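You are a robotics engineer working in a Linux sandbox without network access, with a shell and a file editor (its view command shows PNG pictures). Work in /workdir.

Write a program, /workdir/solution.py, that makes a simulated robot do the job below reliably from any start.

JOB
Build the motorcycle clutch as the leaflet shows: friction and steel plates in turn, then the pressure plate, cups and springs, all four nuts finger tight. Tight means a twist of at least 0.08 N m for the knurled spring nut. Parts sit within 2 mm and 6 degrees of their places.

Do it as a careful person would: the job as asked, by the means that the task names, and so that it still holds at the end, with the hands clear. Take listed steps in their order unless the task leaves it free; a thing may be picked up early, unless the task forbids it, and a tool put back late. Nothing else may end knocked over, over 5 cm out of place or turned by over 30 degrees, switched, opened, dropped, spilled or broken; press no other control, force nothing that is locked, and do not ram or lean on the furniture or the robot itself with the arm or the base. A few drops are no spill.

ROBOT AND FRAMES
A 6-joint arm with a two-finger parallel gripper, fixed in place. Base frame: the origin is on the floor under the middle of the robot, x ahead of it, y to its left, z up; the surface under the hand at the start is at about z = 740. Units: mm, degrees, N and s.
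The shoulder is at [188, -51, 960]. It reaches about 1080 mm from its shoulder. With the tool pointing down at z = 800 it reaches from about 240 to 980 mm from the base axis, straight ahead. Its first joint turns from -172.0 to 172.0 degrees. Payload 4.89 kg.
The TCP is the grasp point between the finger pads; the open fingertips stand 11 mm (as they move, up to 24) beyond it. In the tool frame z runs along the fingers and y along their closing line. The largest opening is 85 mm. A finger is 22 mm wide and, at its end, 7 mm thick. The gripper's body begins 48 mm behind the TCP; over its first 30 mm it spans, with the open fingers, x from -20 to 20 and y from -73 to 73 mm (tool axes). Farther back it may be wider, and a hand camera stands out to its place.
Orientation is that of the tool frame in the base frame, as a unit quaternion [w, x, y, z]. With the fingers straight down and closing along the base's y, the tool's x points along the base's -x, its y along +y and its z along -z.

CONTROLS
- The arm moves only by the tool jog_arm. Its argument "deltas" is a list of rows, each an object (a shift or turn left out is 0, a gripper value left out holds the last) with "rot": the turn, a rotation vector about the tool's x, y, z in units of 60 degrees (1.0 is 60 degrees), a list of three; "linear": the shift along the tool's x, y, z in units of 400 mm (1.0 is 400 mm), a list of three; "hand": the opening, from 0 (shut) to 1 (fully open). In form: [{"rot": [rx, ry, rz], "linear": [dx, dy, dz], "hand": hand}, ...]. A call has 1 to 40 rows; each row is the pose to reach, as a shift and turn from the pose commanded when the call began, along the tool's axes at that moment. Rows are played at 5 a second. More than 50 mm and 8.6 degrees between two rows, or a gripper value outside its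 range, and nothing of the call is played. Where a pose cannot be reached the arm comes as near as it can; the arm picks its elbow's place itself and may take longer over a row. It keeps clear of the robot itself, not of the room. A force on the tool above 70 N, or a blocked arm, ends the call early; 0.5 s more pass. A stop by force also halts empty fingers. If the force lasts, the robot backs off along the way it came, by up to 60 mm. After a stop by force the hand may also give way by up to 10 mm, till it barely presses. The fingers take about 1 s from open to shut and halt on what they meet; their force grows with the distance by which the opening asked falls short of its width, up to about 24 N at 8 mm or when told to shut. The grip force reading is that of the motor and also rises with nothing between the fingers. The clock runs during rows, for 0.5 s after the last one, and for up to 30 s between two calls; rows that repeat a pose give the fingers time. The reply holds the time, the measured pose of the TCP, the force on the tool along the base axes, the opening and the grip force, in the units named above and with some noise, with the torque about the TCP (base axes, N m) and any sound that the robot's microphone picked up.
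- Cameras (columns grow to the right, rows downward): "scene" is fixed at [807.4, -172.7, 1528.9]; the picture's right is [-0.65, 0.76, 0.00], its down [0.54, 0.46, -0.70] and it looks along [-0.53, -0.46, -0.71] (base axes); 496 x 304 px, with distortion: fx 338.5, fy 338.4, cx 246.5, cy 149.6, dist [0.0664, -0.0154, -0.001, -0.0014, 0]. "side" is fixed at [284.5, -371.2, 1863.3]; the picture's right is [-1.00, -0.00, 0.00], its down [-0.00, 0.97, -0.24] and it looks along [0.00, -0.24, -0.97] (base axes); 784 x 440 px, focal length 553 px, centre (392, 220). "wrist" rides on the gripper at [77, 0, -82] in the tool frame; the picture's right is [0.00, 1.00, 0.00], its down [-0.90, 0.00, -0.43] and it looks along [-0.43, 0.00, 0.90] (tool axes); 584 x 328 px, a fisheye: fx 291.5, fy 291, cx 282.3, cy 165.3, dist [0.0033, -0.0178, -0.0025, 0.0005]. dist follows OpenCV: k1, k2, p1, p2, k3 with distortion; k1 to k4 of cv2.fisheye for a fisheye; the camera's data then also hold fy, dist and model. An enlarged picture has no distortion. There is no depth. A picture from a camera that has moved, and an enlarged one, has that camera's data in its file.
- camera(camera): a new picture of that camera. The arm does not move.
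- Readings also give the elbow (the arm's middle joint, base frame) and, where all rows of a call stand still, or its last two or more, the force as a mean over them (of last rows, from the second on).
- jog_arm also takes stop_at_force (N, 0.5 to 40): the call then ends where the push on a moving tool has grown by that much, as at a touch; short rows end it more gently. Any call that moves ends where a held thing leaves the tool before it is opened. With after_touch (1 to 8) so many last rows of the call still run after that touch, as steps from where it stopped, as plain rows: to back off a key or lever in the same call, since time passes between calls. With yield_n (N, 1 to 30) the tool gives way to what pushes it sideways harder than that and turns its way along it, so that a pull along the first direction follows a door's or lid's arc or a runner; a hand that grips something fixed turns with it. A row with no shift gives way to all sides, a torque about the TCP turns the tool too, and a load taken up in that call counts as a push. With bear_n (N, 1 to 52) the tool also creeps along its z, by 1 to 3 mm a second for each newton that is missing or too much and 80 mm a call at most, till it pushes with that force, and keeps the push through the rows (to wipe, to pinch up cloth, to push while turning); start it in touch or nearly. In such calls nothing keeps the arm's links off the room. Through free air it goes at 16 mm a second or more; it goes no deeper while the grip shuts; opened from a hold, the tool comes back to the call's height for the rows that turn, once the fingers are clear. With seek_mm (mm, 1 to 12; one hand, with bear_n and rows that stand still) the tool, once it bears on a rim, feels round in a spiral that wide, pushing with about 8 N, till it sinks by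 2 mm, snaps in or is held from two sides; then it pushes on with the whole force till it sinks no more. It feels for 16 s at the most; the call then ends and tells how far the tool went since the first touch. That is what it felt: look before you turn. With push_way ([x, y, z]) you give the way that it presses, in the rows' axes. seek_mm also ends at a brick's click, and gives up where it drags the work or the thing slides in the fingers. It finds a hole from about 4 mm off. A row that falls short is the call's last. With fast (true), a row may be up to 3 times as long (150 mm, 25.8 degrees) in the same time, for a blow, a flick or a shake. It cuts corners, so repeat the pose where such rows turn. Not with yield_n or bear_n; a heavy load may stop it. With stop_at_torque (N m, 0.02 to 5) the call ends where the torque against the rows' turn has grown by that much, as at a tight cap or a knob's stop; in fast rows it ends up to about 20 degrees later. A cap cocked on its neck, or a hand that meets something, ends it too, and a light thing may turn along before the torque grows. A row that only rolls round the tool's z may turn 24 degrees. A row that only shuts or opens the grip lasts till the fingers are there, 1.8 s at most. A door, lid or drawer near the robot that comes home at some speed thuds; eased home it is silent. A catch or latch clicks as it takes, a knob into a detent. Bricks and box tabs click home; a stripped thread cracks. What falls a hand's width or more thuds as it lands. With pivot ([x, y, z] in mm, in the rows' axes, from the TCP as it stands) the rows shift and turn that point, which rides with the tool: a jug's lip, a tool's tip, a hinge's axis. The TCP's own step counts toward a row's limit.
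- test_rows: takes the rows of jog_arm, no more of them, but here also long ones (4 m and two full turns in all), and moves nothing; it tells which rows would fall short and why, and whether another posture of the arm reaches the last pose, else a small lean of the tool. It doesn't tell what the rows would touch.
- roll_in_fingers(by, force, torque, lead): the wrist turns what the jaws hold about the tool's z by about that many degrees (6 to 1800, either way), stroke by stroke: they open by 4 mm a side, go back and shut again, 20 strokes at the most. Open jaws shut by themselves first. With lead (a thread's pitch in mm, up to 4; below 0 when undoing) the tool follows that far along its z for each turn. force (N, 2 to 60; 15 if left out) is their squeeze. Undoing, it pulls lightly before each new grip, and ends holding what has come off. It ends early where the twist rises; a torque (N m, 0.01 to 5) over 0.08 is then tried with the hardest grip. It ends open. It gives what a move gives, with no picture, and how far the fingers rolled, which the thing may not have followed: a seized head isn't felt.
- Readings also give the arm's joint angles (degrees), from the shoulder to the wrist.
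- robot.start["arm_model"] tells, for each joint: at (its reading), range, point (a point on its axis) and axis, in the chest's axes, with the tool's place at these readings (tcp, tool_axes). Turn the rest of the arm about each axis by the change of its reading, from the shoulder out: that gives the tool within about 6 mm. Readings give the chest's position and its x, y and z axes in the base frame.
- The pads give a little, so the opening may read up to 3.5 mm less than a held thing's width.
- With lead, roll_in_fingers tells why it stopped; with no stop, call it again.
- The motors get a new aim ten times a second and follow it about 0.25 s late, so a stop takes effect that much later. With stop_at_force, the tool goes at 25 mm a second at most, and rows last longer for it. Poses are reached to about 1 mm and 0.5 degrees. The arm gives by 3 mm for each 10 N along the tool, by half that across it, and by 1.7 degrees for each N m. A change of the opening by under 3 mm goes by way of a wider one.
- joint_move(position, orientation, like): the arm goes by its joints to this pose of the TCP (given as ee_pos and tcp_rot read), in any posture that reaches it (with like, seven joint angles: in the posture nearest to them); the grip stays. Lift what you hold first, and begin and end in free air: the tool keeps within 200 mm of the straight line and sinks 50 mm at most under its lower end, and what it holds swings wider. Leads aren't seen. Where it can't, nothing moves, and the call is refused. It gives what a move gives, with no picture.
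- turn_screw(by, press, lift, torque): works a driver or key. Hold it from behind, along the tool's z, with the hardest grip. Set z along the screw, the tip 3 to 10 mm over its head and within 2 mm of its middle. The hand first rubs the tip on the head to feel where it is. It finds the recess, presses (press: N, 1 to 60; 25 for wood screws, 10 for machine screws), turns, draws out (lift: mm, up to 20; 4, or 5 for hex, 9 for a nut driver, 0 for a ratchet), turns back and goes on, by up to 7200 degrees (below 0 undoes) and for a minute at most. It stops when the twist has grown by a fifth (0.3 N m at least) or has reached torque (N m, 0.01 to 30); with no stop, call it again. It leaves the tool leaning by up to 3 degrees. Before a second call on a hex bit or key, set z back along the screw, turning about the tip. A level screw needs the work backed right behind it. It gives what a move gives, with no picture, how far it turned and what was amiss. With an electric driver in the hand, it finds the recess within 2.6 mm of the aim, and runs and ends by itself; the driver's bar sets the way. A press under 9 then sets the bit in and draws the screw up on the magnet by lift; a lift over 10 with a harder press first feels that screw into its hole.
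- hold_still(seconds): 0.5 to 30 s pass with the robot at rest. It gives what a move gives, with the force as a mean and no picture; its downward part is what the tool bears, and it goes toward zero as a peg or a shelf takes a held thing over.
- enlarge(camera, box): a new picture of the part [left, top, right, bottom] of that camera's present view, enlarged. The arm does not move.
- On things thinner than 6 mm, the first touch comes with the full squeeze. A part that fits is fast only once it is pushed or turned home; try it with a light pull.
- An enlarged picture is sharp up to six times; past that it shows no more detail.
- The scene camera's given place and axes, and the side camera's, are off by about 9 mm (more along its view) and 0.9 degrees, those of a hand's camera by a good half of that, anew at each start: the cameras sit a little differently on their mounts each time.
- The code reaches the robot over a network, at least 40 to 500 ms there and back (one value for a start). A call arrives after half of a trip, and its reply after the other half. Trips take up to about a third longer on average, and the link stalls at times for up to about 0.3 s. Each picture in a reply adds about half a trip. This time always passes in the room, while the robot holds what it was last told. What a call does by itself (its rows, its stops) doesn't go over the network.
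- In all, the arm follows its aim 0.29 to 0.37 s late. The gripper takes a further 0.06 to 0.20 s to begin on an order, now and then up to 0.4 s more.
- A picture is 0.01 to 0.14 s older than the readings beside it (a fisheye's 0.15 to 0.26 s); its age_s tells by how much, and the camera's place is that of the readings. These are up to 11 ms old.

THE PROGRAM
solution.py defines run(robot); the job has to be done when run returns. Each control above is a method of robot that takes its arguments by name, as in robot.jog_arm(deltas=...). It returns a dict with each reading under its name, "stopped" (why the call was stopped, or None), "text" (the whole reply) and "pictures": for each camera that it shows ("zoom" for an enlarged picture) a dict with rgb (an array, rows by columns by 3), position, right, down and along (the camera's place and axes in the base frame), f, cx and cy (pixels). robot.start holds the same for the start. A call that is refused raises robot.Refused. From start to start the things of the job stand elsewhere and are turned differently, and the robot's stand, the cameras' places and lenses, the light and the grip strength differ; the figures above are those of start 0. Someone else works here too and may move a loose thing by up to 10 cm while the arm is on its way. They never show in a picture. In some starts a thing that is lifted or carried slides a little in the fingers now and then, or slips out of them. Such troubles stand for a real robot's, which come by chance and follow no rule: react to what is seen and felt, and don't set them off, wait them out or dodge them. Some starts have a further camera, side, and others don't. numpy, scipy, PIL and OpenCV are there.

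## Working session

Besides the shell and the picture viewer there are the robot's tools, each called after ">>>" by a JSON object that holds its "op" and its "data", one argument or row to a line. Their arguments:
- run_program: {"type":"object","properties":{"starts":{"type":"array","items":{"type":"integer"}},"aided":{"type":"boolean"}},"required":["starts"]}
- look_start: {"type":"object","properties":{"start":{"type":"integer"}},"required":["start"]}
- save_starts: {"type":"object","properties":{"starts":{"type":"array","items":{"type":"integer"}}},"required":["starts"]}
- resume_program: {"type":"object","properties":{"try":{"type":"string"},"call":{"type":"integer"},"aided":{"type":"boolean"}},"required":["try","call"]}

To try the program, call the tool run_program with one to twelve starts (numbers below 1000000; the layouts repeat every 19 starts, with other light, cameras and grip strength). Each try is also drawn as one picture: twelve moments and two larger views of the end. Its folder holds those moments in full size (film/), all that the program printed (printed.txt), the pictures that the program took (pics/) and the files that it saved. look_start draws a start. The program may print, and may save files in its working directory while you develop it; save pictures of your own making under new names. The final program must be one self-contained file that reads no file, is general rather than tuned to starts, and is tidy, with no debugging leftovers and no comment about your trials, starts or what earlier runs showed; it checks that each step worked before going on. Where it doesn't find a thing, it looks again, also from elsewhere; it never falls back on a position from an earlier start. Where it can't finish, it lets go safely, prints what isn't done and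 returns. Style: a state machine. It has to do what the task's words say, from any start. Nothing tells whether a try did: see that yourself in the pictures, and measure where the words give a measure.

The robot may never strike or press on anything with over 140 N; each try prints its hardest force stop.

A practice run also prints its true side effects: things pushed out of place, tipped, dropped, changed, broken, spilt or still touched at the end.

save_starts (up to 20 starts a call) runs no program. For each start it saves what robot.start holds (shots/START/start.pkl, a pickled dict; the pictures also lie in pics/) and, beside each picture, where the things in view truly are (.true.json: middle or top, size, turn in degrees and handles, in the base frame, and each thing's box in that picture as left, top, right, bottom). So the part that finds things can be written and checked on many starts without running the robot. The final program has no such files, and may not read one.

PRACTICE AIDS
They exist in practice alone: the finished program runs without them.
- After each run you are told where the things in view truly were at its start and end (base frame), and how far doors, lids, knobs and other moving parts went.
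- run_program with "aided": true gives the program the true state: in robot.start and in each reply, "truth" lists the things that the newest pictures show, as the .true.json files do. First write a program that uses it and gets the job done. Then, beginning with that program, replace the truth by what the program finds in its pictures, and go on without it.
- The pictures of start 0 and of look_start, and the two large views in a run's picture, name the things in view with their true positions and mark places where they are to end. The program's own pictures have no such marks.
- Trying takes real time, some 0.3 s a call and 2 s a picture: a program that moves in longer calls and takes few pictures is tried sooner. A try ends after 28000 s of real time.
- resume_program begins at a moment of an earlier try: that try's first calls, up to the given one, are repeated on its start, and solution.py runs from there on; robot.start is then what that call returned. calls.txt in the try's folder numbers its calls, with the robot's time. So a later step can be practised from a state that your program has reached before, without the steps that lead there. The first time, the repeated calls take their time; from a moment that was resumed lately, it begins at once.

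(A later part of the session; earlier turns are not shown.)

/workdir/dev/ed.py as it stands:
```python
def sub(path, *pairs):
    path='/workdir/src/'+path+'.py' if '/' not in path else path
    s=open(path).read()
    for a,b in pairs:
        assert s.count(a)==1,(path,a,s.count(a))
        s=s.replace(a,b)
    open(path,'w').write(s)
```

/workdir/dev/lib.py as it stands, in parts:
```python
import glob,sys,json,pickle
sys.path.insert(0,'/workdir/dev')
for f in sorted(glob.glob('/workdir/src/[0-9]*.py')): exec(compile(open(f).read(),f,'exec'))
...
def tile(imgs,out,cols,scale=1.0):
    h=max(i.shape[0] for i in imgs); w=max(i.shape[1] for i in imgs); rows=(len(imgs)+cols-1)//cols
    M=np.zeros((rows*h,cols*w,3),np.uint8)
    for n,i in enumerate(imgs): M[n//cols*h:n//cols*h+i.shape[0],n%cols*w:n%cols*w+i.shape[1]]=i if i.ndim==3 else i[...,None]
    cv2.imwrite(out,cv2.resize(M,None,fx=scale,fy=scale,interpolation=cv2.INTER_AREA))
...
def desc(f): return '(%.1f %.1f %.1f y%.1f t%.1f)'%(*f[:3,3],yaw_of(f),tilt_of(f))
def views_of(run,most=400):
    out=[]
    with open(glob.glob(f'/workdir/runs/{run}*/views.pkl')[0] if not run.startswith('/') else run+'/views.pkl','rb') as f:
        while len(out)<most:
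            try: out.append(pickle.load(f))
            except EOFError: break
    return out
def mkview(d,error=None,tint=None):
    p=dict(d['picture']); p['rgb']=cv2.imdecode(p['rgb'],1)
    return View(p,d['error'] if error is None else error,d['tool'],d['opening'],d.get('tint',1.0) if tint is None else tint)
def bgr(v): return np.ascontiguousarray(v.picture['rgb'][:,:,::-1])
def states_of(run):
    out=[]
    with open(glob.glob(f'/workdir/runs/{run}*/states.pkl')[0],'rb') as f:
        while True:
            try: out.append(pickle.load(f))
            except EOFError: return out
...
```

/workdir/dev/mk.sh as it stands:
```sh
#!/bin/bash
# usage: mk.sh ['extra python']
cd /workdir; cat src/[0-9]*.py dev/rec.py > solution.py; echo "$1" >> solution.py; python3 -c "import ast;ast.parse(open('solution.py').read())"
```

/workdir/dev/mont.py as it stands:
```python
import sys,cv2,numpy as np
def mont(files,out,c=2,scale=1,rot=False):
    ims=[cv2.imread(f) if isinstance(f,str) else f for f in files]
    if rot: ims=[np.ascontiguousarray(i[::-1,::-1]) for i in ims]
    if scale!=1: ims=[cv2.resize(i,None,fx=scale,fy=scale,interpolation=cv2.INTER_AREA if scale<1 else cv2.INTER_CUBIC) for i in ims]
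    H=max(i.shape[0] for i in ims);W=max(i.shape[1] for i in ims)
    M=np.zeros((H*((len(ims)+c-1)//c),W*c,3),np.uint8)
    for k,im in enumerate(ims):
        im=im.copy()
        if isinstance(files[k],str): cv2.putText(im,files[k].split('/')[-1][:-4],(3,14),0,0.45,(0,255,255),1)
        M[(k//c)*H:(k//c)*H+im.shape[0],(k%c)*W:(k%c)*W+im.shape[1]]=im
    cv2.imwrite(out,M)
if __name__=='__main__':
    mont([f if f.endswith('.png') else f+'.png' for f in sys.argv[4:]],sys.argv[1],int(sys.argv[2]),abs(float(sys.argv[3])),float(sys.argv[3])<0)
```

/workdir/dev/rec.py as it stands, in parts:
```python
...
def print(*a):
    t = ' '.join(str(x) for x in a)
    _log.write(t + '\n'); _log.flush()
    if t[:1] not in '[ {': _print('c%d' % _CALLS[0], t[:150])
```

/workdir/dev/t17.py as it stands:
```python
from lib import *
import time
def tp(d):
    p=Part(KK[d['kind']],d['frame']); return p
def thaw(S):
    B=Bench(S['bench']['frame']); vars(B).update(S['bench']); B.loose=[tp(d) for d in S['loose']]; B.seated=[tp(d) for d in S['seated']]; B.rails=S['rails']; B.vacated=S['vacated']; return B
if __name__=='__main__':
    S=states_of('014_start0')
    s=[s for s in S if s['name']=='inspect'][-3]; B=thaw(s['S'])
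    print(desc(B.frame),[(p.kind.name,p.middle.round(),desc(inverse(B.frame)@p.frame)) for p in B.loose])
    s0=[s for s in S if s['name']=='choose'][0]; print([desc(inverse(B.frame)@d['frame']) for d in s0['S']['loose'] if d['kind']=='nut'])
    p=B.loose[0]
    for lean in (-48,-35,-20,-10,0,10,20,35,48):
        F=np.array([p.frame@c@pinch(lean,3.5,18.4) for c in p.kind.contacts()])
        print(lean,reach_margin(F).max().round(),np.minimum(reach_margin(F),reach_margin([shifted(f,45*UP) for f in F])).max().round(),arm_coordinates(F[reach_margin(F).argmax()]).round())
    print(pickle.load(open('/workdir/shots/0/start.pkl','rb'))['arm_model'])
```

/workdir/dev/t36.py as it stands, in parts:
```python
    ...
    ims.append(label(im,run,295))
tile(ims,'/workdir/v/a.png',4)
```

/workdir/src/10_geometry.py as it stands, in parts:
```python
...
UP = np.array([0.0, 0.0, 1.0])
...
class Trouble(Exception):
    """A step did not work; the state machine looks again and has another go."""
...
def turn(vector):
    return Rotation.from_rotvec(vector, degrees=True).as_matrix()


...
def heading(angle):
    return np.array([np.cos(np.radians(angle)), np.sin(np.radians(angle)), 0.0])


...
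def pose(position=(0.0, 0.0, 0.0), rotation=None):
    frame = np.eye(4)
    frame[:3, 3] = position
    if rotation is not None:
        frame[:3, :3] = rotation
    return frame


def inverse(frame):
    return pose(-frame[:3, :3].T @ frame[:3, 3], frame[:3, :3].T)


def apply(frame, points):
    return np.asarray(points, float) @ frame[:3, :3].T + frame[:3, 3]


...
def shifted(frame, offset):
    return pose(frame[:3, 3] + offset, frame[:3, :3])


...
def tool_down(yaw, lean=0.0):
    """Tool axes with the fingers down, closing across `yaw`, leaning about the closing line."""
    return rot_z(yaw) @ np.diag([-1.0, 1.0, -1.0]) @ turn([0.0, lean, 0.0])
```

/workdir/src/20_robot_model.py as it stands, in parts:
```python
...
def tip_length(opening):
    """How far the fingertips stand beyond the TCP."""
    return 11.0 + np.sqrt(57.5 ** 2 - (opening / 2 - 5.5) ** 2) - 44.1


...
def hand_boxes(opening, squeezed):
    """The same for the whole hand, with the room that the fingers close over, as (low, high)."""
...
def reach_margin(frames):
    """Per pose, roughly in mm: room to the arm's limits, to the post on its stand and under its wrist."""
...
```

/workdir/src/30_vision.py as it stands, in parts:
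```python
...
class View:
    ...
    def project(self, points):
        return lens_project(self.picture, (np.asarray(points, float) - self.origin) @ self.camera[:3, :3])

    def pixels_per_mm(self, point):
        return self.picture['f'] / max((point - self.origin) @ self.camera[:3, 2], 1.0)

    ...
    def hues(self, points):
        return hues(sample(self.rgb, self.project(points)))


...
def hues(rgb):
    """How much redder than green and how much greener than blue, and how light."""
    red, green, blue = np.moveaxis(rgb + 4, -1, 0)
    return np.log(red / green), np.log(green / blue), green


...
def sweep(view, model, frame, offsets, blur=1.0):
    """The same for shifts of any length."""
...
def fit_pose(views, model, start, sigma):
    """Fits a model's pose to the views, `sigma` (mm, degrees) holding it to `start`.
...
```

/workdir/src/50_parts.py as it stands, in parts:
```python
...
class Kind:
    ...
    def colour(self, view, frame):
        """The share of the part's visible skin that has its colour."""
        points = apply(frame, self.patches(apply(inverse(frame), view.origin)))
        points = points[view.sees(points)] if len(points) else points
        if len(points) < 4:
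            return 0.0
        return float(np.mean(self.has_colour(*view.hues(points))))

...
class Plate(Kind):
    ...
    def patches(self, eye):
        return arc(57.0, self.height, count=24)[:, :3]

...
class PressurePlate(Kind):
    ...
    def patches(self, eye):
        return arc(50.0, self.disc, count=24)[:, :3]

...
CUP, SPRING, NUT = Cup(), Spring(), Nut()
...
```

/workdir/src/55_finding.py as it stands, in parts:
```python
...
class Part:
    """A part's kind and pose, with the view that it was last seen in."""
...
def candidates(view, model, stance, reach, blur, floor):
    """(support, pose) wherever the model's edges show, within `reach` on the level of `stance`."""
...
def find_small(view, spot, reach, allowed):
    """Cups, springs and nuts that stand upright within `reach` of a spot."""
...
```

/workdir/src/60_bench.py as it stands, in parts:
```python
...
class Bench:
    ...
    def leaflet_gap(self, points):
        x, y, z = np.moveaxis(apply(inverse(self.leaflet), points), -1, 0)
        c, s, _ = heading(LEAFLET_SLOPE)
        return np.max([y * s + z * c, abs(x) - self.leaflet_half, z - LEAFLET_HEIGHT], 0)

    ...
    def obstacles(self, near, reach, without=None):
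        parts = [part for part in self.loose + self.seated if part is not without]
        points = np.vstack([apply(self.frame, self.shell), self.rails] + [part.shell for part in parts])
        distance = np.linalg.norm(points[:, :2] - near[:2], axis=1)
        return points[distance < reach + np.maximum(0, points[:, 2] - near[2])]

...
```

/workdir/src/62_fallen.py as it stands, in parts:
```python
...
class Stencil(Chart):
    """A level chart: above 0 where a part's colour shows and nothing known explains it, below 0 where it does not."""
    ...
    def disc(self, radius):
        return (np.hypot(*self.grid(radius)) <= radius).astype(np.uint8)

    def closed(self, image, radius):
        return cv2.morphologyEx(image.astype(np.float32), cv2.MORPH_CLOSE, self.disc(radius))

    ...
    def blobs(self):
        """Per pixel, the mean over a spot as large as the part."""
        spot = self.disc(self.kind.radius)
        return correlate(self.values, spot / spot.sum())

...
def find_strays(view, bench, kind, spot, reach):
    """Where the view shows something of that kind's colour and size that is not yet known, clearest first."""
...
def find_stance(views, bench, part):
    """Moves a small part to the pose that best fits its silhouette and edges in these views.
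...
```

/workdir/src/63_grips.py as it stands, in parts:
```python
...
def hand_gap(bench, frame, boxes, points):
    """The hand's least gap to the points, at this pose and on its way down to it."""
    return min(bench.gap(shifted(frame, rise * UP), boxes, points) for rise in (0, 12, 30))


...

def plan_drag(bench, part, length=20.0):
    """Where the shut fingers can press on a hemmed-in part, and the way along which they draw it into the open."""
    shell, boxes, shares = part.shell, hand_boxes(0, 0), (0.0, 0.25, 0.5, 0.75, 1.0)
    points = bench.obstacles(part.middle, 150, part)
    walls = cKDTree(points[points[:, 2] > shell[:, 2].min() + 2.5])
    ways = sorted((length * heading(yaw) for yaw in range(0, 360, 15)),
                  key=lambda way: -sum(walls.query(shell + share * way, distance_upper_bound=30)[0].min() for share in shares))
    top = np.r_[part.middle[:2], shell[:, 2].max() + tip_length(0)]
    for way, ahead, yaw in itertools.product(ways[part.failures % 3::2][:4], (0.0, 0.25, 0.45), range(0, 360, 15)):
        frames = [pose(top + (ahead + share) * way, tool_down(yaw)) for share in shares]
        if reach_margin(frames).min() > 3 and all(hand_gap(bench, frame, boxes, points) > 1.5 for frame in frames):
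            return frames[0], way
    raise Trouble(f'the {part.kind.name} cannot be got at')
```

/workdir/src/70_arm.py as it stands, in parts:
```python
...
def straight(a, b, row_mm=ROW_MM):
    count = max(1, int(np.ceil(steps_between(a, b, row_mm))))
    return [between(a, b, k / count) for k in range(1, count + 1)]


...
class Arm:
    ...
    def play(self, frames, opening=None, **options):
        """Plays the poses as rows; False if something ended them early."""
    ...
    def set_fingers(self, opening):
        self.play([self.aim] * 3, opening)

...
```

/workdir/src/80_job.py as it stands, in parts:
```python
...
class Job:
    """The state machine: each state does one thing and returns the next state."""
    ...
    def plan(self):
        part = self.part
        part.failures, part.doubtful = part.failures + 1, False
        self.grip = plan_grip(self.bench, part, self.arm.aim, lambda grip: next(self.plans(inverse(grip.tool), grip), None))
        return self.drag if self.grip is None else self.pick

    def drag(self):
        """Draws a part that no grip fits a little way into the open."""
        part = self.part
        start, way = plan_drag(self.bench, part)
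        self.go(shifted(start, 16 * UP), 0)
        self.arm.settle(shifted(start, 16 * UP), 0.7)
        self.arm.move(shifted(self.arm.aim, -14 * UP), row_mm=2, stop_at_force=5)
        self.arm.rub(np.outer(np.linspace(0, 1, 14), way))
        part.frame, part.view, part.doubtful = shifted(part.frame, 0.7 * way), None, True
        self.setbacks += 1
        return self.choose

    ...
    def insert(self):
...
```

```bash
cd /workdir/dev; cat > /tmp/e3.py <<'EOF'
import sys,re; sys.path.insert(0,'/workdir/dev')
from ed import sub
p='/workdir/src/63_grips.py'; s=open(p).read(); s=s[:s.index('def plan_drag')]+'''def plan_drag(bench, part):
    """Where the shut fingers can press on a hemmed-in part, and the way along which they draw it into the open."""
    shell, boxes, shares = part.shell, hand_boxes(0, 0), np.linspace(0, 1, 5)
    crest = shell[shell[:, 2] > shell[:, 2].max() - 1.5]
    points = bench.obstacles(part.middle, 150 + part.kind.radius, part)
    walls = cKDTree(points[points[:, 2] > shell[:, 2].min() + 2.5])

    def freedom(way):
        paths = (shell + share * way for share in shares)
        return sum(min(25, walls.query(path)[0].min(), bench.leaflet_gap(path).min()) for path in paths)

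    length = 17 + part.kind.radius / 3
    ways = sorted((length * heading(yaw) for yaw in range(0, 360, 15)), key=freedom, reverse=True)
    for way, back, yaw in itertools.product(ways[part.failures % 2:8:2], (8, 4, 0), range(0, 360, 15)):
        front = crest[np.argmax(crest @ way)] + tip_length(0) * UP
        frames = [pose(front + (share - back / length) * way, tool_down(yaw)) for share in shares]
        if reach_margin(frames).min() > 3 and all(hand_gap(bench, frame, boxes, points) > 1.5 for frame in frames):
            return frames[0], way
    raise Trouble(f'the {part.kind.name} cannot be got at')
'''
open(p,'w').write(s)
sub('80_job',
("""        return self.drag if self.grip is None else self.pick
""","""        if self.grip is None and part.failures < 2:
            raise Trouble(f'no grip fits the {part.kind.name}')
        return self.pick if self.grip else self.drag
"""),
("np.linspace(0, 1, 14), way","np.linspace(0, 1, 20), way"))
EOF
python3 /tmp/e3.py; cat > t37.py <<'EOF'
from lib import *
from t17 import thaw
import time
S=states_of('022_start16'); s=[s for s in S if s['name']=='plan' and s['call']>=1049][0]; print([(s['call'],s['name']) for s in S if 1040<s['call']<1060])
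B=thaw(s['S']); part=B.loose[0]
for f in (2,3):
    part.failures=f; t=time.time(); st,way=plan_drag(B,part); print(desc(inverse(B.frame)@st),B.frame[:3,:3].T@way,time.time()-t)
# nuts found in views
for run in ('022_start16','022_start15','021_start1'):
    D=views_of(run,1000); out=[]
    for d in D:
        if d['tag']=='survey' or d['tag']=='inspect' and d['state']['part']['kind']=='nut' and d['t']<1700:
            v=mkview(d); B=thaw(d['state']); sp=np.r_[d['point'][:2],B.z]
            F=find_small(v,sp,240 if d['tag']=='survey' else 130,B.open_at)
            print(run,d['n'],d['tag'],' '.join('%s%s%.2f'%(p.kind.name[:3],apply(inverse(B.frame),p.middle)[:2].round().astype(int).tolist(),p.score) for p in F if p.kind is NUT),len(F))
EOF
python3 t37.py
```

```text
[(1043, 'choose'), (1043, 'search'), (1043, 'examine'), (1049, 'plan'), (1049, 'recover'), (1049, 'choose'), (1049, 'inspect'), (1051, 'examine'), (1057, 'plan'), (1057, 'recover'), (1057, 'choose'), (1057, 'inspect'), (1059, 'examine')]
(-31.5 -2.9 95.6 y0.0 t180.0) [-19.39   5.18   0.  ] 0.5146114826202393
(-31.4 -3.4 95.6 y0.0 t180.0) [-20.07  -0.01   0.  ] 0.5752701759338379
022_start16 13 survey nut[-26, 151]0.50 nut[47, 153]0.44 7
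022_start16 14 survey  1
022_start16 15 survey  0
022_start16 16 survey nut[-141, 261]0.67 nut[-26, 152]0.54 8
022_start16 17 survey nut[-141, 261]0.64 3
022_start16 18 survey  1
022_start16 128 inspect nut[47, 153]0.66 nut[-26, 151]0.59 nut[-141, 261]0.53 3
022_start16 144 inspect  0
022_start16 150 inspect  0
022_start16 158 inspect  0
022_start15 13 survey nut[-55, 137]0.23 8
022_start15 14 survey  1
022_start15 15 survey nut[82, 167]0.75 2
022_start15 16 survey nut[81, 167]0.83 nut[-77, 187]0.65 nut[14, 164]0.65 nut[-55, 137]0.64 9
022_start15 17 survey  2
022_start15 18 survey  2
022_start15 148 inspect nut[-54, 138]0.91 nut[-76, 187]0.70 nut[15, 164]0.35 3
022_start15 151 inspect nut[15, 164]0.76 nut[-91, 97]0.75 nut[-76, 187]0.73 3
022_start15 159 inspect nut[-76, 187]0.69 nut[15, 164]0.66 nut[82, 167]0.30 3
022_start15 169 inspect nut[81, 167]0.87 1
022_start15 172 inspect nut[93, -2]0.73 1
022_start15 177 inspect nut[-76, 187]0.62 1
022_start15 182 inspect nut[93, -2]0.70 1
021_start1 13 survey nut[-13, 126]0.68 nut[-35, 87]0.43 7
021_start1 14 survey  1
021_start1 15 survey  0
021_start1 16 survey nut[-193, 258]0.74 nut[-54, 159]0.65 nut[-13, 127]0.65 nut[-35, 87]0.64 10
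021_start1 17 survey nut[-193, 258]0.68 2
021_start1 18 survey  2
021_start1 154 inspect nut[-54, 159]0.76 nut[-13, 126]0.70 nut[-35, 87]0.69 3
021_start1 157 inspect nut[-54, 159]0.75 nut[-13, 127]0.61 nut[-6, 184]0.18 3
021_start1 161 inspect nut[272, 181]0.50 1
```

```bash
cd /workdir/dev; cat > t38.py <<'EOF'
# strays and stances replayed
from lib import *
from t17 import thaw
for run in sys.argv[1:]:
    D=views_of(run,1000); k=0; ne=0
    while k<len(D):
        d=D[k]; S=d['state']; k+=1
        if not S or len(S['seated'])<16: continue
        B=thaw(S)
        if d['tag']=='search':
            print(run,d['n'],'strays',[apply(inverse(B.frame),p).round().astype(int).tolist() for p in find_strays(mkview(d),B,NUT,d['point']-20*UP,150)[:5]],flush=True)
        if d['tag']=='examine':
            V=[mkview(x) for x in D[k-1:k+2]]; k+=2
            part=next((p for p in B.loose if np.allclose(p.frame,S['part']['frame'])),None) or Part(NUT,S['part']['frame'])
            if run[-2:]=='16' and (d['n']>300 or 175<d['n']<275): continue
            print(run,d['n'],'examine',apply(inverse(B.frame),part.middle).round(),end=''); print('      %.2f %.2f'%find_stance(V,B,part),flush=True)
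EOF
(timeout 570 python3 t38.py 022_start16 > /tmp/o1.txt 2>&1 &  timeout 570 python3 t38.py 021_start1 022_start15 > /tmp/o2.txt 2>&1; wait); cat /tmp/o1.txt /tmp/o2.txt | sed 'N;s/\n      / /;P;D' | cut -c1-170
```

```text
022_start16 129 examine [-20. 252.   6.]   stance nut (-19.5 251.8 0.3 y-92.9 t0.3) low 0.3 1.64 0.76
022_start16 133 strays []
022_start16 134 examine [ 136. -100.   10.]   stance nut (129.5 -68.2 100.7 y-71.5 t56.8) low 93.6 -0.17 0.09
022_start16 137 examine [22. 22. 82.]   stance nut (17.6 39.7 60.7 y-78.6 t5.5) low 59.8 1.32 0.81
022_start16 145 examine [-26. 151.   6.]   stance nut (-26.0 151.4 0.4 y-83.4 t1.0) low 0.2 1.56 0.79
022_start16 149 strays []
022_start16 151 examine [-35. 108.   6.]   stance nut (-35.3 108.2 0.0 y-88.8 t2.2) low -0.3 1.46 0.75
022_start16 159 examine [ 48. 153.   6.]   stance nut (47.4 153.3 0.2 y-86.6 t0.5) low 0.1 1.46 0.74
022_start16 163 strays [[35, 37, 70]]
022_start16 164 examine [ 145. -118.   10.]   stance nut (142.7 -96.5 109.8 y-83.5 t61.7) low 102.2 -0.00 0.01
022_start16 167 examine [ 22. -22.  82.]   stance nut (21.1 -21.8 58.8 y-86.8 t10.7) low 57.2 0.00 0.56
022_start16 170 examine [-22. -22.  82.]   stance nut (-22.9 -21.7 58.2 y-87.4 t10.6) low 56.7 0.00 0.58
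022_start16 173 strays [[34, 38, 70]]
022_start16 174 examine [  96. -123.   10.]   stance nut (100.0 -96.6 95.9 y-84.5 t56.8) low 88.7 -0.06 0.21
022_start16 177 strays [[35, 37, 70]]
022_start16 181 strays []
022_start16 182 strays []
022_start16 186 strays [[34, 36, 70]]
022_start16 190 strays []
022_start16 191 strays []
022_start16 204 strays []
022_start16 211 strays []
022_start16 224 strays []
022_start16 228 strays []
022_start16 232 strays []
022_start16 239 strays []
022_start16 243 strays []
022_start16 247 strays []
022_start16 254 strays []
022_start16 255 strays []
022_start16 268 strays []
022_start16 269 strays []
022_start16 276 examine [ 61. 107.  10.]   stance nut (23.5 78.2 66.2 y-81.2 t58.6) low 58.9 -0.05 0.19
022_start16 279 examine [33. 36. 70.]   stance nut (34.2 35.8 60.7 y-90.6 t4.5) low 60.0 1.44 0.80
022_start16 288 strays []
022_start16 289 examine [ 102. -112.   10.]   stance nut (102.0 -115.4 101.0 y-76.7 t63.3) low 93.3 -0.18 0.14
022_start16 292 examine [-22. -22.  82.]   stance nut (-29.8 -3.1 60.4 y-85.4 t5.4) low 59.6 1.32 0.82
022_start16 296 examine [-30.  -3.  66.]   stance nut (-30.2 -3.3 60.4 y-81.6 t5.1) low 59.6 1.47 0.81
022_start16 300 examine [-30.  -3.  66.]   stance nut (-30.6 -3.0 60.4 y-90.4 t3.3) low 59.9 1.37 0.72
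021_start1 156 strays [[-5, 183, 10]]
021_start1 158 examine [ -6. 184.   6.]   stance nut (-9.7 180.3 10.0 y37.2 t88.8) low 0.9 1.26 0.56
021_start1 162 examine [275. 180.  14.]   stance nut (271.4 182.1 4.0 y-4.1 t2.7) low 3.6 1.00 0.77
021_start1 170 strays [[-9, 41, 70]]
021_start1 171 examine [-9. 41. 70.]   stance nut (-8.6 42.4 59.9 y-4.3 t2.1) low 59.6 1.21 0.74
021_start1 190 strays [[-82, 188, 10]]
021_start1 192 examine [-81. 188.   6.]   stance nut (-85.4 193.1 10.5 y-8.7 t89.7) low 1.3 1.25 0.59
021_start1 196 examine [ 20. 165.  11.]   stance nut (14.2 169.6 0.4 y-5.3 t3.0) low -0.0 1.36 0.62
021_start1 208 strays [[21, -23, 70]]
021_start1 209 examine [ 18. -20.  70.]   stance nut (21.1 -22.0 73.0 y-0.9 t2.8) low 72.6 1.26 0.63
021_start1 213 examine [  0. 145.   6.]   stance nut (0.1 145.5 0.7 y11.9 t2.2) low 0.4 1.43 0.66
021_start1 225 strays [[20, -21, 70]]
021_start1 226 examine [ 22. -22.  82.]   stance nut (21.4 -22.2 73.1 y7.8 t0.8) low 73.0 1.15 0.64
021_start1 230 examine [  0. 145.   6.]   stance nut (-0.5 145.8 1.0 y-0.4 t1.5) low 0.8 1.44 0.67
021_start1 238 strays [[6, -51, 70]]
021_start1 239 examine [  6. -51.  70.]   stance nut (4.9 -51.5 59.8 y-1.0 t2.1) low 59.4 0.88 0.78
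022_start15 150 strays [[-91, 96, 10]]
022_start15 152 examine [-90.  97.   6.]   stance nut (-90.6 97.2 -0.4 y-7.8 t2.3) low -0.7 1.17 0.80
022_start15 161 strays [[17, 18, 70]]
022_start15 162 examine [17. 18. 70.]   stance nut (21.8 22.1 80.3 y5.5 t2.0) low 80.0 1.18 0.76
022_start15 171 strays [[91, -1, 10]]
022_start15 173 examine [93. -2.  6.]   stance nut (93.0 -2.0 -0.2 y10.5 t1.1) low -0.3 1.47 0.76
022_start15 183 examine [93. -2.  6.]   stance nut (93.2 -2.0 -0.2 y10.6 t0.7) low -0.3 1.41 0.81
022_start15 188 examine [93. -2.  6.]   stance nut (93.3 -1.8 0.3 y11.0 t1.9) low 0.1 1.35 0.76
022_start15 193 examine [93. -2.  6.]   stance nut (93.4 -1.7 -0.1 y-3.3 t1.7) low -0.3 1.25 0.83
022_start15 197 strays []
022_start15 198 examine [ 22. -22.  82.]   stance nut (20.8 -22.3 60.8 y5.0 t14.4) low 58.7 0.00 0.61
022_start15 201 strays []
022_start15 202 strays []
022_start15 204 examine [93. 10.  6.]   stance nut (93.7 10.0 0.2 y-1.5 t1.6) low -0.0 1.49 0.77
022_start15 209 examine [94. 10.  6.]   stance nut (93.6 10.1 0.0 y10.3 t1.3) low -0.2 1.31 0.83
022_start15 214 examine [94. 10.  6.]   stance nut (94.0 10.0 0.1 y7.4 t2.0) low -0.2 1.32 0.80
022_start15 219 examine [94. 10.  6.]   stance nut (94.1 10.0 -1.1 y15.2 t1.9) low -1.4 1.33 0.81
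```

```bash
cd /workdir/dev; cat > t39.py <<'EOF'
from lib import *
from t17 import thaw
D=views_of('022_start16',200); ims=[]
for n in (144,150,158):
    d=D[n]; v=mkview(d); B=thaw(d['state']); sp=np.r_[d['point'][:2],B.z]
    for sup,f in candidates(v,NUT,pose(sp),130,1.2,0.15)[:4]:
        f2,a=fit_pose([v],NUT,f,[1,1,.4,.3,.3,.1]); print(n,apply(inverse(B.frame),f[:3,3]).round(),'sup %.2f col %.2f a %.2f col %.2f sw %.2f'%(sup,NUT.colour(v,f),a,NUT.colour(v,f2),sweep(v,NUT,f2,np.zeros((1,3)))[0]))
    f=d['state']['part']['frame']; c=v.project(f[:3,3]+6*UP); im=cv2.getRectSubPix(bgr(v),(60,60),tuple(map(float,c))); ims.append(cv2.resize(im,(360,360),interpolation=cv2.INTER_NEAREST))
    P=apply(f,NUT.patches(apply(inverse(f),v.origin))); print(np.stack(v.hues(P),1).round(2)[::4].tolist())
tile(ims,'/workdir/v/a.png',3)
EOF
python3 t39.py
```

```text
144 [-25. 152.   0.] sup 0.80 col 0.05 a 1.00 col 0.03 sw 0.91
144 [ 47. 153.   0.] sup 0.71 col 0.20 a 0.79 col 0.14 sw 0.77
144 [63. 65.  0.] sup 0.45 col 0.00 a 0.34 col 0.00 sw 0.47
144 [-66.  65.   0.] sup 0.38 col 0.00 a 0.46 col 0.00 sw 0.38
[[-0.0, 0.0, 258.8399963378906], [0.0, 0.0, 258.989990234375], [0.0, 0.0, 258.69000244140625], [-0.0, 0.05000000074505806, 258.989990234375], [0.029999999329447746, 0.05000000074505806, 219.49000549316406], [0.09000000357627869, 0.11999999731779099, 174.39999389648438], [0.17000000178813934, 0.23000000417232513, 111.63999938964844], [0.09000000357627869, 0.20000000298023224, 172.83999633789062], [0.12999999523162842, 0.18000000715255737, 165.77999877929688], [0.10000000149011612, 0.15000000596046448, 187.50999450683594], [0.03999999910593033, 0.10000000149011612, 232.80999755859375], [0.10000000149011612, 0.23000000417232513, 164.6999969482422], [0.12999999523162842, 0.18000000715255737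, 165.85000610351562], [0.11999999731779099, 0.17000000178813934, 178.5500030517578], [0.05000000074505806, 0.10999999940395355, 225.33999633789062], [0.10000000149011612, 0.23999999463558197, 162.5800018310547]]
150 [-35. 108.   0.] sup 0.76 col 0.19 a 1.00 col 0.11 sw 0.87
150 [ 48. 153.   0.] sup 0.68 col 0.37 a 0.78 col 0.37 sw 0.76
150 [64. 66.  0.] sup 0.41 col 0.00 a 0.32 col 0.00 sw 0.43
150 [-65.  62.   0.] sup 0.37 col 0.00 a 0.30 col 0.00 sw 0.38
[[-0.0, 0.0, 258.8500061035156], [0.0, 0.0, 258.80999755859375], [-0.0, 0.0, 258.8800048828125], [-0.0, 0.0, 258.9800109863281], [0.07999999821186066, 0.14000000059604645, 191.67999267578125], [0.07000000029802322, 0.14000000059604645, 201.30999755859375], [0.09000000357627869, 0.1599999964237213, 183.77999877929688], [0.10000000149011612, 0.1599999964237213, 190.38999938964844], [0.09000000357627869, 0.12999999523162842, 207.6300048828125], [0.09000000357627869, 0.1599999964237213, 219.66000366210938], [0.07000000029802322, 0.12999999523162842, 233.5500030517578], [0.07999999821186066, 0.14000000059604645, 199.13999938964844], [0.09000000357627869, 0.14000000059604645, 205.4499969482422], [0.10000000149011612, 0.17000000178813934, 218.0500030517578], [0.07999999821186066, 0.14000000059604645, 230.27000427246094], [0.09000000357627869, 0.15000000596046448, 190.69000244140625]]
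158 [ 48. 153.   0.] sup 0.80 col 0.00 a 1.00 col 0.00 sw 0.90
158 [64. 64.  0.] sup 0.40 col 0.00 a 0.38 col 0.00 sw 0.40
158 [-63.  66.   0.] sup 0.39 col 0.00 a 0.36 col 0.00 sw 0.40
158 [-12.  48.   0.] sup 0.31 col 0.00 a 0.45 col 0.00 sw 0.31
[[-0.0, 0.0, 258.92999267578125], [-0.0, 0.0, 258.9800109863281], [-0.0, -0.0, 258.8299865722656], [-0.0, 0.0, 258.9200134277344], [0.07000000029802322, 0.12999999523162842, 197.8800048828125], [0.09000000357627869, 0.14000000059604645, 182.9199981689453], [0.10999999940395355, 0.20000000298023224, 168.6199951171875], [0.09000000357627869, 0.15000000596046448, 190.6699981689453], [0.11999999731779099, 0.18000000715255737, 185.8699951171875], [0.09000000357627869, 0.18000000715255737, 207.99000549316406], [0.07999999821186066, 0.15000000596046448, 216.25999450683594], [0.10000000149011612, 0.15000000596046448, 182.60000610351562], [0.14000000059604645, 0.20000000298023224, 177.7899932861328], [0.10000000149011612, 0.1899999976158142, 202.92999267578125], [0.07999999821186066, 0.15000000596046448, 216.00999450683594], [0.10999999940395355, 0.15000000596046448, 179.86000061035156]]
```

View /workdir/v/a.png

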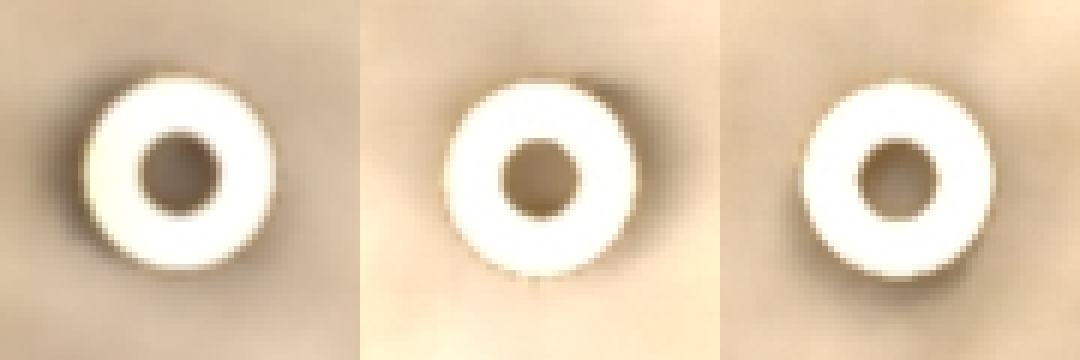

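```bash
cd /workdir/dev; cat > /tmp/e4.py <<'EOF'
import sys,re; sys.path.insert(0,'/workdir/dev')
from ed import sub
sub('50_parts',
("((6.0, 12.2), (3.5, 12.0), (8.9, 11.7), (6.0, 0.0), (9.2, 6.0))","((6.0, 12.2), (6.0, 0.0), (9.2, 6.0))"))
sub('62_fallen',
("""        glare = (self.rgb[..., 1] > 250) * cv2.dilate(shown, self.disc(4.0))
        shown = cv2.morphologyEx(np.maximum(shown, glare), cv2.MORPH_OPEN, self.disc(1.0))
""","""        if self.kind is NUT:
            glare = self.rgb[..., 1] > 250
            shown = np.maximum(shown, glare * np.maximum(cv2.dilate(shown, self.disc(4.0)), grey & known))
        shown = cv2.morphologyEx(shown, cv2.MORPH_OPEN, self.disc(1.0))
"""))
EOF
python3 /tmp/e4.py; (timeout 570 python3 t38.py 022_start16 > /tmp/o1.txt 2>&1 &  timeout 570 python3 t38.py 021_start1 022_start15 > /tmp/o2.txt 2>&1; wait); cat /tmp/o1.txt /tmp/o2.txt | sed 'N;s/\n      / /;P;D' | cut -c1-170 | grep -v "start15.*exam"
```

```text
022_start16 129 examine [-20. 252.   6.]   stance nut (-19.5 251.8 0.3 y-92.9 t0.3) low 0.3 1.64 0.76
022_start16 133 strays []
022_start16 134 examine [ 136. -100.   10.]   stance nut (129.5 -68.2 100.7 y-71.5 t56.8) low 93.6 -0.17 0.09
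022_start16 137 examine [22. 22. 82.]   stance nut (17.7 39.6 60.7 y-112.7 t6.1) low 59.8 1.33 0.80
022_start16 145 examine [-26. 151.   6.]   stance nut (-26.0 151.4 0.4 y-83.4 t1.0) low 0.2 1.56 0.79
022_start16 149 strays []
022_start16 151 examine [-35. 108.   6.]   stance nut (-35.3 108.2 0.0 y-88.8 t2.2) low -0.3 1.46 0.75
022_start16 159 examine [ 48. 153.   6.]   stance nut (47.4 153.3 0.2 y-86.6 t0.5) low 0.1 1.46 0.74
022_start16 163 strays [[35, 37, 70]]
022_start16 164 examine [ 145. -118.   10.]   stance nut (142.7 -96.5 109.8 y-83.5 t61.7) low 102.2 -0.00 0.01
022_start16 167 examine [ 22. -22.  82.]   stance nut (21.1 -21.8 58.8 y-86.8 t10.7) low 57.2 0.00 0.56
022_start16 170 examine [-22. -22.  82.]   stance nut (-22.9 -21.7 58.2 y-87.4 t10.6) low 56.7 0.00 0.58
022_start16 173 strays [[34, 38, 70]]
022_start16 174 examine [  96. -123.   10.]   stance nut (100.0 -96.6 95.9 y-84.5 t56.8) low 88.7 -0.06 0.21
022_start16 177 strays [[35, 37, 70]]
022_start16 181 strays []
022_start16 182 strays []
022_start16 186 strays [[34, 36, 70]]
022_start16 190 strays []
022_start16 191 strays []
022_start16 204 strays []
022_start16 211 strays []
022_start16 224 strays []
022_start16 228 strays []
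022_start16 232 strays []
022_start16 239 strays []
022_start16 243 strays []
022_start16 247 strays []
022_start16 254 strays []
022_start16 255 strays []
022_start16 268 strays []
022_start16 269 strays []
022_start16 276 examine [ 61. 107.  10.]   stance nut (23.5 78.2 66.2 y-81.2 t58.6) low 58.9 -0.05 0.19
022_start16 279 examine [33. 36. 70.]   stance nut (34.2 35.8 60.7 y-90.6 t4.5) low 60.0 1.44 0.80
022_start16 288 strays [[-30, -2, 70]]
022_start16 289 examine [ 102. -112.   10.]   stance nut (102.0 -115.4 101.0 y-76.7 t63.3) low 93.3 -0.18 0.14
022_start16 292 examine [-22. -22.  82.]   stance nut (-29.8 -3.2 60.4 y-96.2 t5.3) low 59.6 1.35 0.82
022_start16 296 examine [-30.  -3.  66.]   stance nut (-30.2 -3.3 60.4 y-81.6 t5.1) low 59.6 1.47 0.81
022_start16 300 examine [-30.  -3.  66.]   stance nut (-30.6 -3.0 60.4 y-90.4 t3.3) low 59.9 1.37 0.72
021_start1 156 strays [[-5, 183, 10]]
021_start1 158 examine [ -6. 184.   6.]   stance nut (-9.7 180.3 10.0 y37.2 t88.8) low 0.9 1.26 0.56
021_start1 162 examine [275. 180.  14.]   stance nut (271.4 182.1 4.0 y-4.1 t2.7) low 3.6 1.00 0.77
021_start1 170 strays [[-9, 41, 70]]
021_start1 171 examine [-9. 41. 70.]   stance nut (-8.6 42.4 59.9 y-4.3 t2.1) low 59.6 1.21 0.74
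021_start1 190 strays [[-82, 188, 10]]
021_start1 192 examine [-81. 188.   6.]   stance nut (-85.4 193.1 10.5 y-8.7 t89.7) low 1.3 1.25 0.59
021_start1 196 examine [ 20. 165.  11.]   stance nut (14.2 169.6 0.4 y-5.3 t3.0) low -0.0 1.36 0.62
021_start1 208 strays [[21, -23, 70]]
021_start1 209 examine [ 18. -20.  70.]   stance nut (21.0 -22.1 73.1 y-0.9 t3.0) low 72.6 1.27 0.63
021_start1 213 examine [  0. 145.   6.]   stance nut (0.1 145.5 0.7 y11.9 t2.2) low 0.4 1.43 0.66
021_start1 225 strays [[20, -21, 70]]
021_start1 226 examine [ 22. -22.  82.]   stance nut (21.7 -22.3 73.3 y3.7 t0.9) low 73.2 1.13 0.64
021_start1 230 examine [  0. 145.   6.]   stance nut (-0.5 145.8 1.0 y-0.4 t1.5) low 0.8 1.44 0.67
021_start1 238 strays [[6, -51, 70]]
021_start1 239 examine [  6. -51.  70.]   stance nut (4.9 -51.5 59.8 y-1.0 t2.1) low 59.4 0.88 0.78
022_start15 150 strays [[-91, 96, 10]]
022_start15 161 strays [[17, 18, 70]]
022_start15 171 strays [[91, -1, 10]]
022_start15 197 strays []
022_start15 201 strays []
022_start15 202 strays []
```

```bash
cd /workdir/dev; cat > t40.py <<'EOF'
from lib import *
from t17 import thaw
ims=[]
for run,n in (('022_start16',133),('022_start16',149),('022_start15',197),('022_start15',201)):
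    d=views_of(run,n+1)[n]; v=mkview(d); B=thaw(d['state']); st=Stencil(v,B,Part(NUT,pose(d['point']-20*UP)),150,1.0)
    b=cv2.GaussianBlur(st.blobs(),(0,0),4); print(n,b.max())
    ims+= [st.rgb[...,::-1].astype(np.uint8),np.clip(128+120*st.values,0,255).astype(np.uint8)]
tile(ims,'/workdir/v/a.png',4,1.4)
EOF
python3 t40.py
```

```text
133 -1.339676e-17
149 0.07247455
197 -5.784428e-19
201 0.004530559
```

View /workdir/v/a.png

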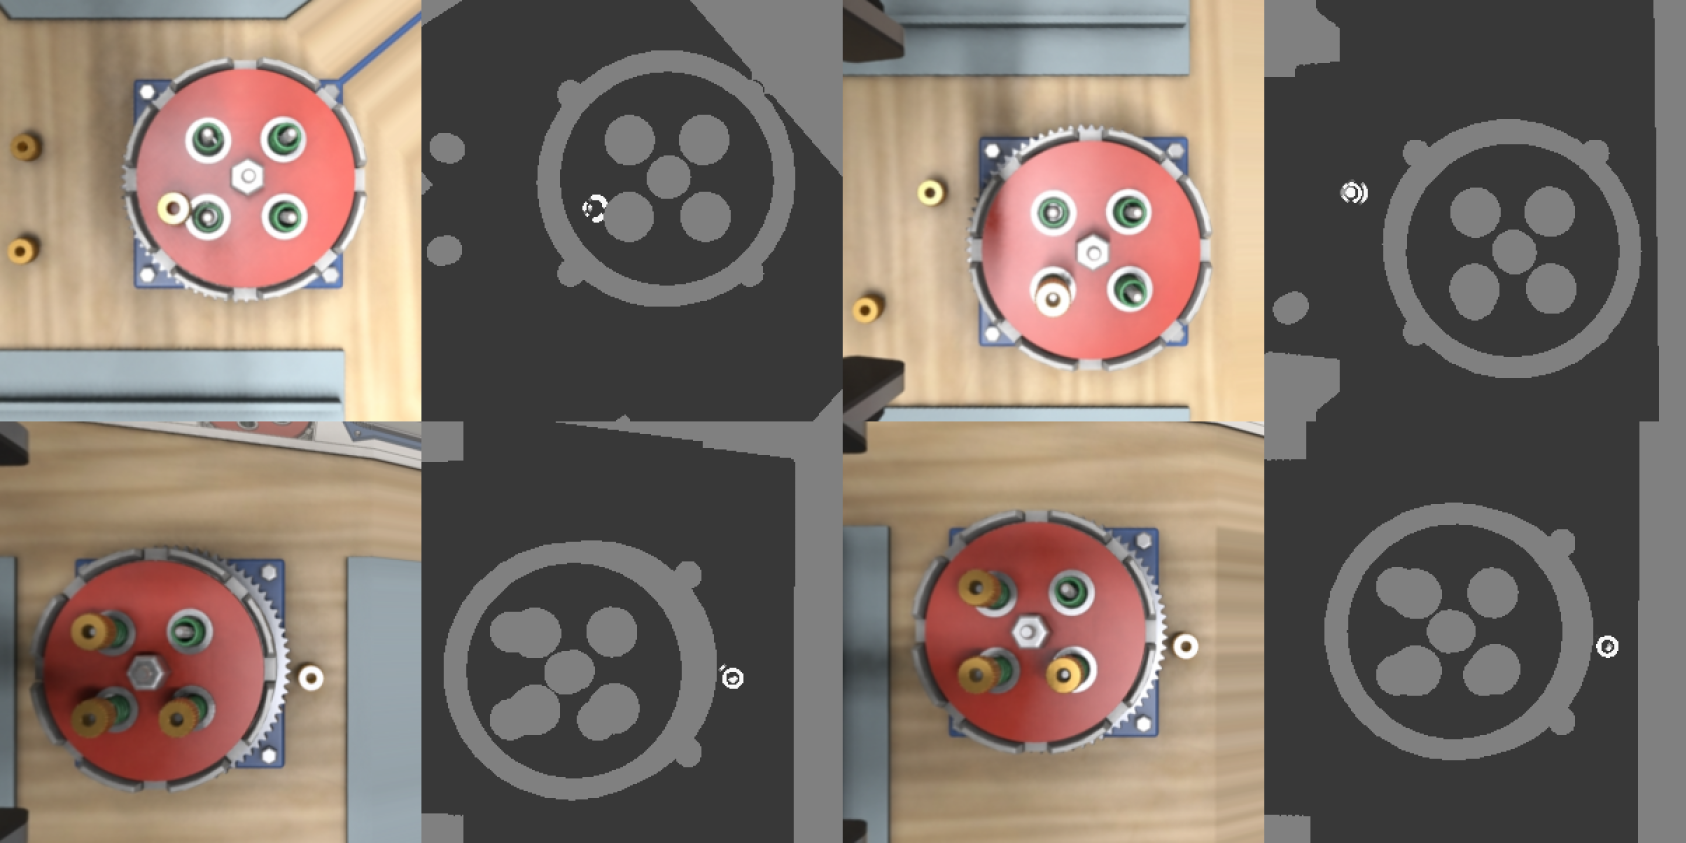

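```bash
cd /workdir/dev; cat > /tmp/e5.py <<'EOF'
import sys,re; sys.path.insert(0,'/workdir/dev')
from ed import sub
sub('62_fallen',
("""            glare = self.rgb[..., 1] > 250
            shown = np.maximum(shown, glare * np.maximum(cv2.dilate(shown, self.disc(4.0)), grey & known))
""","""            light = self.rgb[..., 1]
            glare = np.maximum((light > 250) * cv2.dilate(shown, self.disc(4.0)), (light > 220) & grey & known)
            shown = self.closed(np.maximum(shown, glare), 4.0)
"""))
EOF
python3 /tmp/e5.py; python3 t40.py; (timeout 570 python3 t38.py 022_start16 > /tmp/o1.txt 2>&1 &  timeout 570 python3 t38.py 021_start1 022_start15 > /tmp/o2.txt 2>&1; wait); cat /tmp/o1.txt /tmp/o2.txt | sed 'N;s/\n      / /;P;D' | cut -c1-170 | grep -v "start15.*exam" | grep -v "strays \[\]"
```

```text
133 0.52970296
149 0.45987827
197 0.483745
201 0.49601117
022_start16 129 examine [-20. 252.   6.]   stance nut (-19.5 251.6 0.2 y-97.3 t0.9) low 0.1 1.65 0.76
022_start16 133 strays [[17, 39, 70]]
022_start16 134 examine [ 136. -100.   10.]   stance nut (129.5 -68.2 100.7 y-71.5 t56.8) low 93.6 -0.17 0.09
022_start16 137 examine [22. 22. 82.]   stance nut (17.7 39.7 60.6 y-78.2 t5.7) low 59.8 1.46 0.80
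022_start16 145 examine [-26. 151.   6.]   stance nut (-25.8 151.0 0.5 y-88.5 t2.2) low 0.1 1.57 0.79
022_start16 149 strays [[-35, 106, 10]]
022_start16 151 examine [-35. 108.   6.]   stance nut (-35.3 108.2 -0.0 y-88.8 t2.1) low -0.3 1.51 0.75
022_start16 159 examine [ 48. 153.   6.]   stance nut (47.4 153.2 0.2 y-86.8 t0.5) low 0.1 1.58 0.74
022_start16 163 strays [[35, 37, 70]]
022_start16 164 examine [ 145. -118.   10.]   stance nut (142.7 -96.5 109.8 y-83.5 t61.7) low 102.2 -0.00 0.01
022_start16 167 examine [ 22. -22.  82.]   stance nut (21.1 -21.8 58.8 y-86.8 t10.7) low 57.2 0.00 0.56
022_start16 170 examine [-22. -22.  82.]   stance nut (-22.9 -21.7 58.2 y-87.4 t10.6) low 56.7 0.00 0.58
022_start16 173 strays [[34, 37, 70]]
022_start16 174 examine [  96. -123.   10.]   stance nut (100.0 -96.6 95.9 y-84.5 t56.8) low 88.7 -0.06 0.21
022_start16 177 strays [[36, 36, 70]]
022_start16 186 strays [[34, 36, 70]]
022_start16 269 strays [[34, 35, 70]]
022_start16 276 examine [ 61. 107.  10.]   stance nut (23.5 78.2 66.2 y-81.2 t58.6) low 58.9 -0.05 0.19
022_start16 279 examine [33. 36. 70.]   stance nut (34.1 35.8 60.7 y-90.8 t4.6) low 60.0 1.45 0.80
022_start16 288 strays [[-30, -2, 70]]
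022_start16 289 examine [ 102. -112.   10.]   stance nut (102.0 -115.4 101.0 y-76.7 t63.3) low 93.3 -0.18 0.14
022_start16 292 examine [-22. -22.  82.]   stance nut (-29.9 -3.4 60.4 y-105.5 t6.3) low 59.5 1.52 0.82
022_start16 296 examine [-30.  -3.  66.]   stance nut (-30.1 -3.3 60.4 y-81.5 t5.5) low 59.6 1.50 0.81
022_start16 300 examine [-30.  -3.  66.]   stance nut (-30.3 -2.9 60.4 y-93.2 t3.1) low 60.0 1.48 0.74
021_start1 156 strays [[-5, 183, 10]]
021_start1 158 examine [ -6. 184.   6.]   stance nut (-9.7 180.3 9.9 y2.7 t88.7) low 0.8 1.26 0.55
021_start1 162 examine [275. 180.  14.]   stance nut (271.5 182.1 4.1 y-5.1 t2.8) low 3.7 1.08 0.77
021_start1 170 strays [[-9, 42, 70]]
021_start1 171 examine [-9. 41. 70.]   stance nut (-8.9 42.0 60.1 y1.0 t2.0) low 59.8 1.39 0.73
021_start1 190 strays [[-82, 188, 10]]
021_start1 192 examine [-81. 188.   6.]   stance nut (-85.4 193.1 10.5 y-8.8 t89.7) low 1.3 1.25 0.59
021_start1 196 examine [ 20. 165.  11.]   stance nut (14.0 169.6 0.3 y7.0 t3.2) low -0.2 1.39 0.63
021_start1 208 strays [[21, -22, 70]]
021_start1 209 examine [ 18. -20.  70.]   stance nut (21.3 -22.9 73.1 y-10.6 t2.8) low 72.7 1.52 0.62
021_start1 213 examine [  0. 145.   6.]   stance nut (0.1 145.2 0.6 y21.1 t1.4) low 0.4 1.46 0.67
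021_start1 225 strays [[21, -21, 70]]
021_start1 226 examine [ 22. -22.  82.]   stance nut (21.2 -22.0 72.9 y-2.3 t2.3) low 72.6 1.38 0.63
021_start1 230 examine [  0. 145.   6.]   stance nut (-0.4 145.8 1.0 y-0.5 t1.6) low 0.8 1.47 0.67
021_start1 238 strays [[6, -51, 70]]
021_start1 239 examine [  6. -51.  70.]   stance nut (4.9 -51.5 59.8 y11.1 t1.9) low 59.5 1.40 0.78
022_start15 150 strays [[-91, 96, 10]]
022_start15 161 strays [[17, 18, 70]]
022_start15 171 strays [[91, -1, 10]]
022_start15 197 strays [[92, 9, 10]]
022_start15 201 strays [[92, 10, 10]]
022_start15 202 strays [[91, 9, 10]]
```

```bash
cd /workdir/dev; ./mk.sh "_RESUME=('022_start16',1049,'choose'); _CAP=1500"
```

```text
(no output)
```

>>> {"op": "resume_program", "data": {
  "try": "022_start16",
  "call": 1049,
  "aided": true
}}

```text
start 16: the program crashed; ended at 1949 s after 2 calls; force stops 5, the hardest at 83 N; side effects: none; picture: runs/023_start16/film.png
truly, at the start (base frame, mm): friction plate middle [477.0, 545.0, 755.0], turned -90.0 degrees; steel clutch plate middle [477.0, 165.0, 754.0], turned -87.0 degrees; friction plate middle [647.0, 545.0, 755.0], turned -94.0 degrees; steel clutch plate middle [647.0, 165.0, 754.0], turned -92.0 degrees; friction plate middle [477.0, 735.0, 755.0], turned -87.0 degrees; steel clutch plate middle [476.0, 11.0, 754.0], turned -88.0 degrees; friction plate middle [647.0, 715.0, 755.0], turned -93.0 degrees; pressure plate middle [725.0, 94.0, 760.0], turned 163.0 degrees; spring cup middle [435.0, 338.0, 750.0], turned 22.0 degrees; clutch spring middle [724.0, 409.0, 755.0], turned -63.0 degrees; spring cup middle [443.0, 416.0, 750.0], turned 88.0 degrees; clutch spring middle [757.0, 319.0, 755.0], turned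 -87.0 degrees; spring cup middle [547.0, 334.0, 750.0], turned -171.0 degrees; clutch spring middle [715.0, 447.0, 755.0], turned 7.0 degrees; spring cup middle [473.0, 285.0, 750.0], turned -87.0 degrees; clutch spring middle [544.0, 280.0, 755.0], turned -165.0 degrees
truly, at the end (base frame, mm): friction plate middle [632.0, 345.0, 803.0], turned -100.0 degrees; steel clutch plate middle [640.0, 350.0, 799.0], turned -99.0 degrees; friction plate middle [640.0, 355.0, 774.0], turned -135.0 degrees; steel clutch plate middle [636.0, 347.0, 806.0], turned -100.0 degrees; friction plate middle [638.0, 339.0, 816.0], turned -104.0 degrees; steel clutch plate middle [639.0, 344.0, 812.0], turned -101.0 degrees; friction plate middle [636.0, 340.0, 809.0], turned -102.0 degrees; pressure plate middle [638.0, 335.0, 832.0], turned 173.0 degrees; spring cup middle [435.0, 338.0, 750.0], turned 22.0 degrees; clutch spring middle [724.0, 409.0, 755.0], turned -63.0 degrees; spring cup middle [443.0, 416.0, 750.0], turned 88.0 degrees; clutch spring middle [757.0, 319.0, 755.0], turned -87.0 degrees; spring cup middle [547.0, 334.0, 750.0], turned -171.0 degrees; clutch spring middle [715.0, 447.0, 755.0], turned 7.0 degrees; spring cup middle [412.0, 264.0, 750.0], turned -79.0 degrees; clutch spring middle [544.0, 280.0, 755.0], turned -165.0 degrees
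Traceback (most recent call last):
  File "solution.py", line 2417, in run
    try: J.run()
         ~~~~~^^
  File "solution.py", line 1835, in run
    state = state()
  File "solution.py", line 2396, in state
    return f(self)
  File "solution.py", line 2036, in inspect
    self.take_in(view, part.middle, 130)
    ~~~~~~~~~~~~^^^^^^^^^^^^^^^^^^^^^^^^
  File "solution.py", line 1902, in take_in
    found = [part for part in find_small(view, spot, reach, bench.open_at) if bench.untried(part.middle)]
                              ~~~~~~~~~~^^^^^^^^^^^^^^^^^^^^^^^^^^^^^^^^^^
  File "solution.py", line 973, in find_small
    for _, frame in candidates(view, kind, pose(spot), reach, 1.2, 0.22):
                    ~~~~~~~~~~^^^^^^^^^^^^^^^^^^^^^^^^^^^^^^^^^^^^^^^^^^
  File "solution.py", line 889, in candidates
    x, y = np.meshgrid(ticks, ticks)
           ~~~~~~~~~~~^^^^^^^^^^^^^^
numpy._core._exceptions._ArrayMemoryError: Unable to allocate 16.0 GiB for an array with shape (46367, 46367) and data type float64
```

```bash
cd /workdir/dev; cat > /tmp/e6.py <<'EOF'
import sys,re; sys.path.insert(0,'/workdir/dev')
from ed import sub
sub('55_finding',
("""    step = 1.5 * blur / view.pixels_per_mm(stance[:3, 3])
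""","""    step = max(0.4, 1.5 * blur / view.pixels_per_mm(stance[:3, 3]))
"""))
sub('80_job',
("""            except Trouble as trouble:
""","""            except (Trouble, ValueError, cv2.error) as trouble:
"""))
EOF
python3 /tmp/e6.py; cat > inj4.py <<'EOF'
# a nut is supposed upside down; cup, spring and nut are dropped between two studs
_CAP = 2000; _WALL = 5000
_rng = np.random.default_rng(); _done = set()
_plan = Job.plan
def plan(self):
    n = len(self.bench.seated)
    if n in (16,) and n not in _done and self.part.kind is NUT:
        _done.add(n); self.part.frame = self.part.frame @ pose(NUT.height * UP, turn([180, 0, 0])); print('FLIP')
    return _plan(self)
Job.plan = plan
_insert = Job.insert
def insert(self):
    n = len(self.bench.seated)
    if n in (11, 15, 18, 19) and n not in _done:
        _done.add(n); B = self.bench
        at = B.at(*(_rng.uniform(27, 33) * heading(90 * _rng.integers(4) + _rng.uniform(-5, 5)))[:2], 93 if n > 16 else 86)
        goal = shifted(self.arm.aim, at - (self.arm.aim @ self.held)[:3, 3])
        self.play(straight(self.arm.aim, goal, 10) + [goal] * 3)
        self.arm.set_fingers(self.grip.width + 6); self.arm.set_fingers(0)
        print('DROP #%d %s at %s' % (n, self.part.kind.name, apply(inverse(B.frame), at).round()))
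        raise Trouble('slipped (forced)')
    return _insert(self)
Job.insert = insert
EOF
./mk.sh "$(cat inj4.py)"
```

```text
(no output)
```

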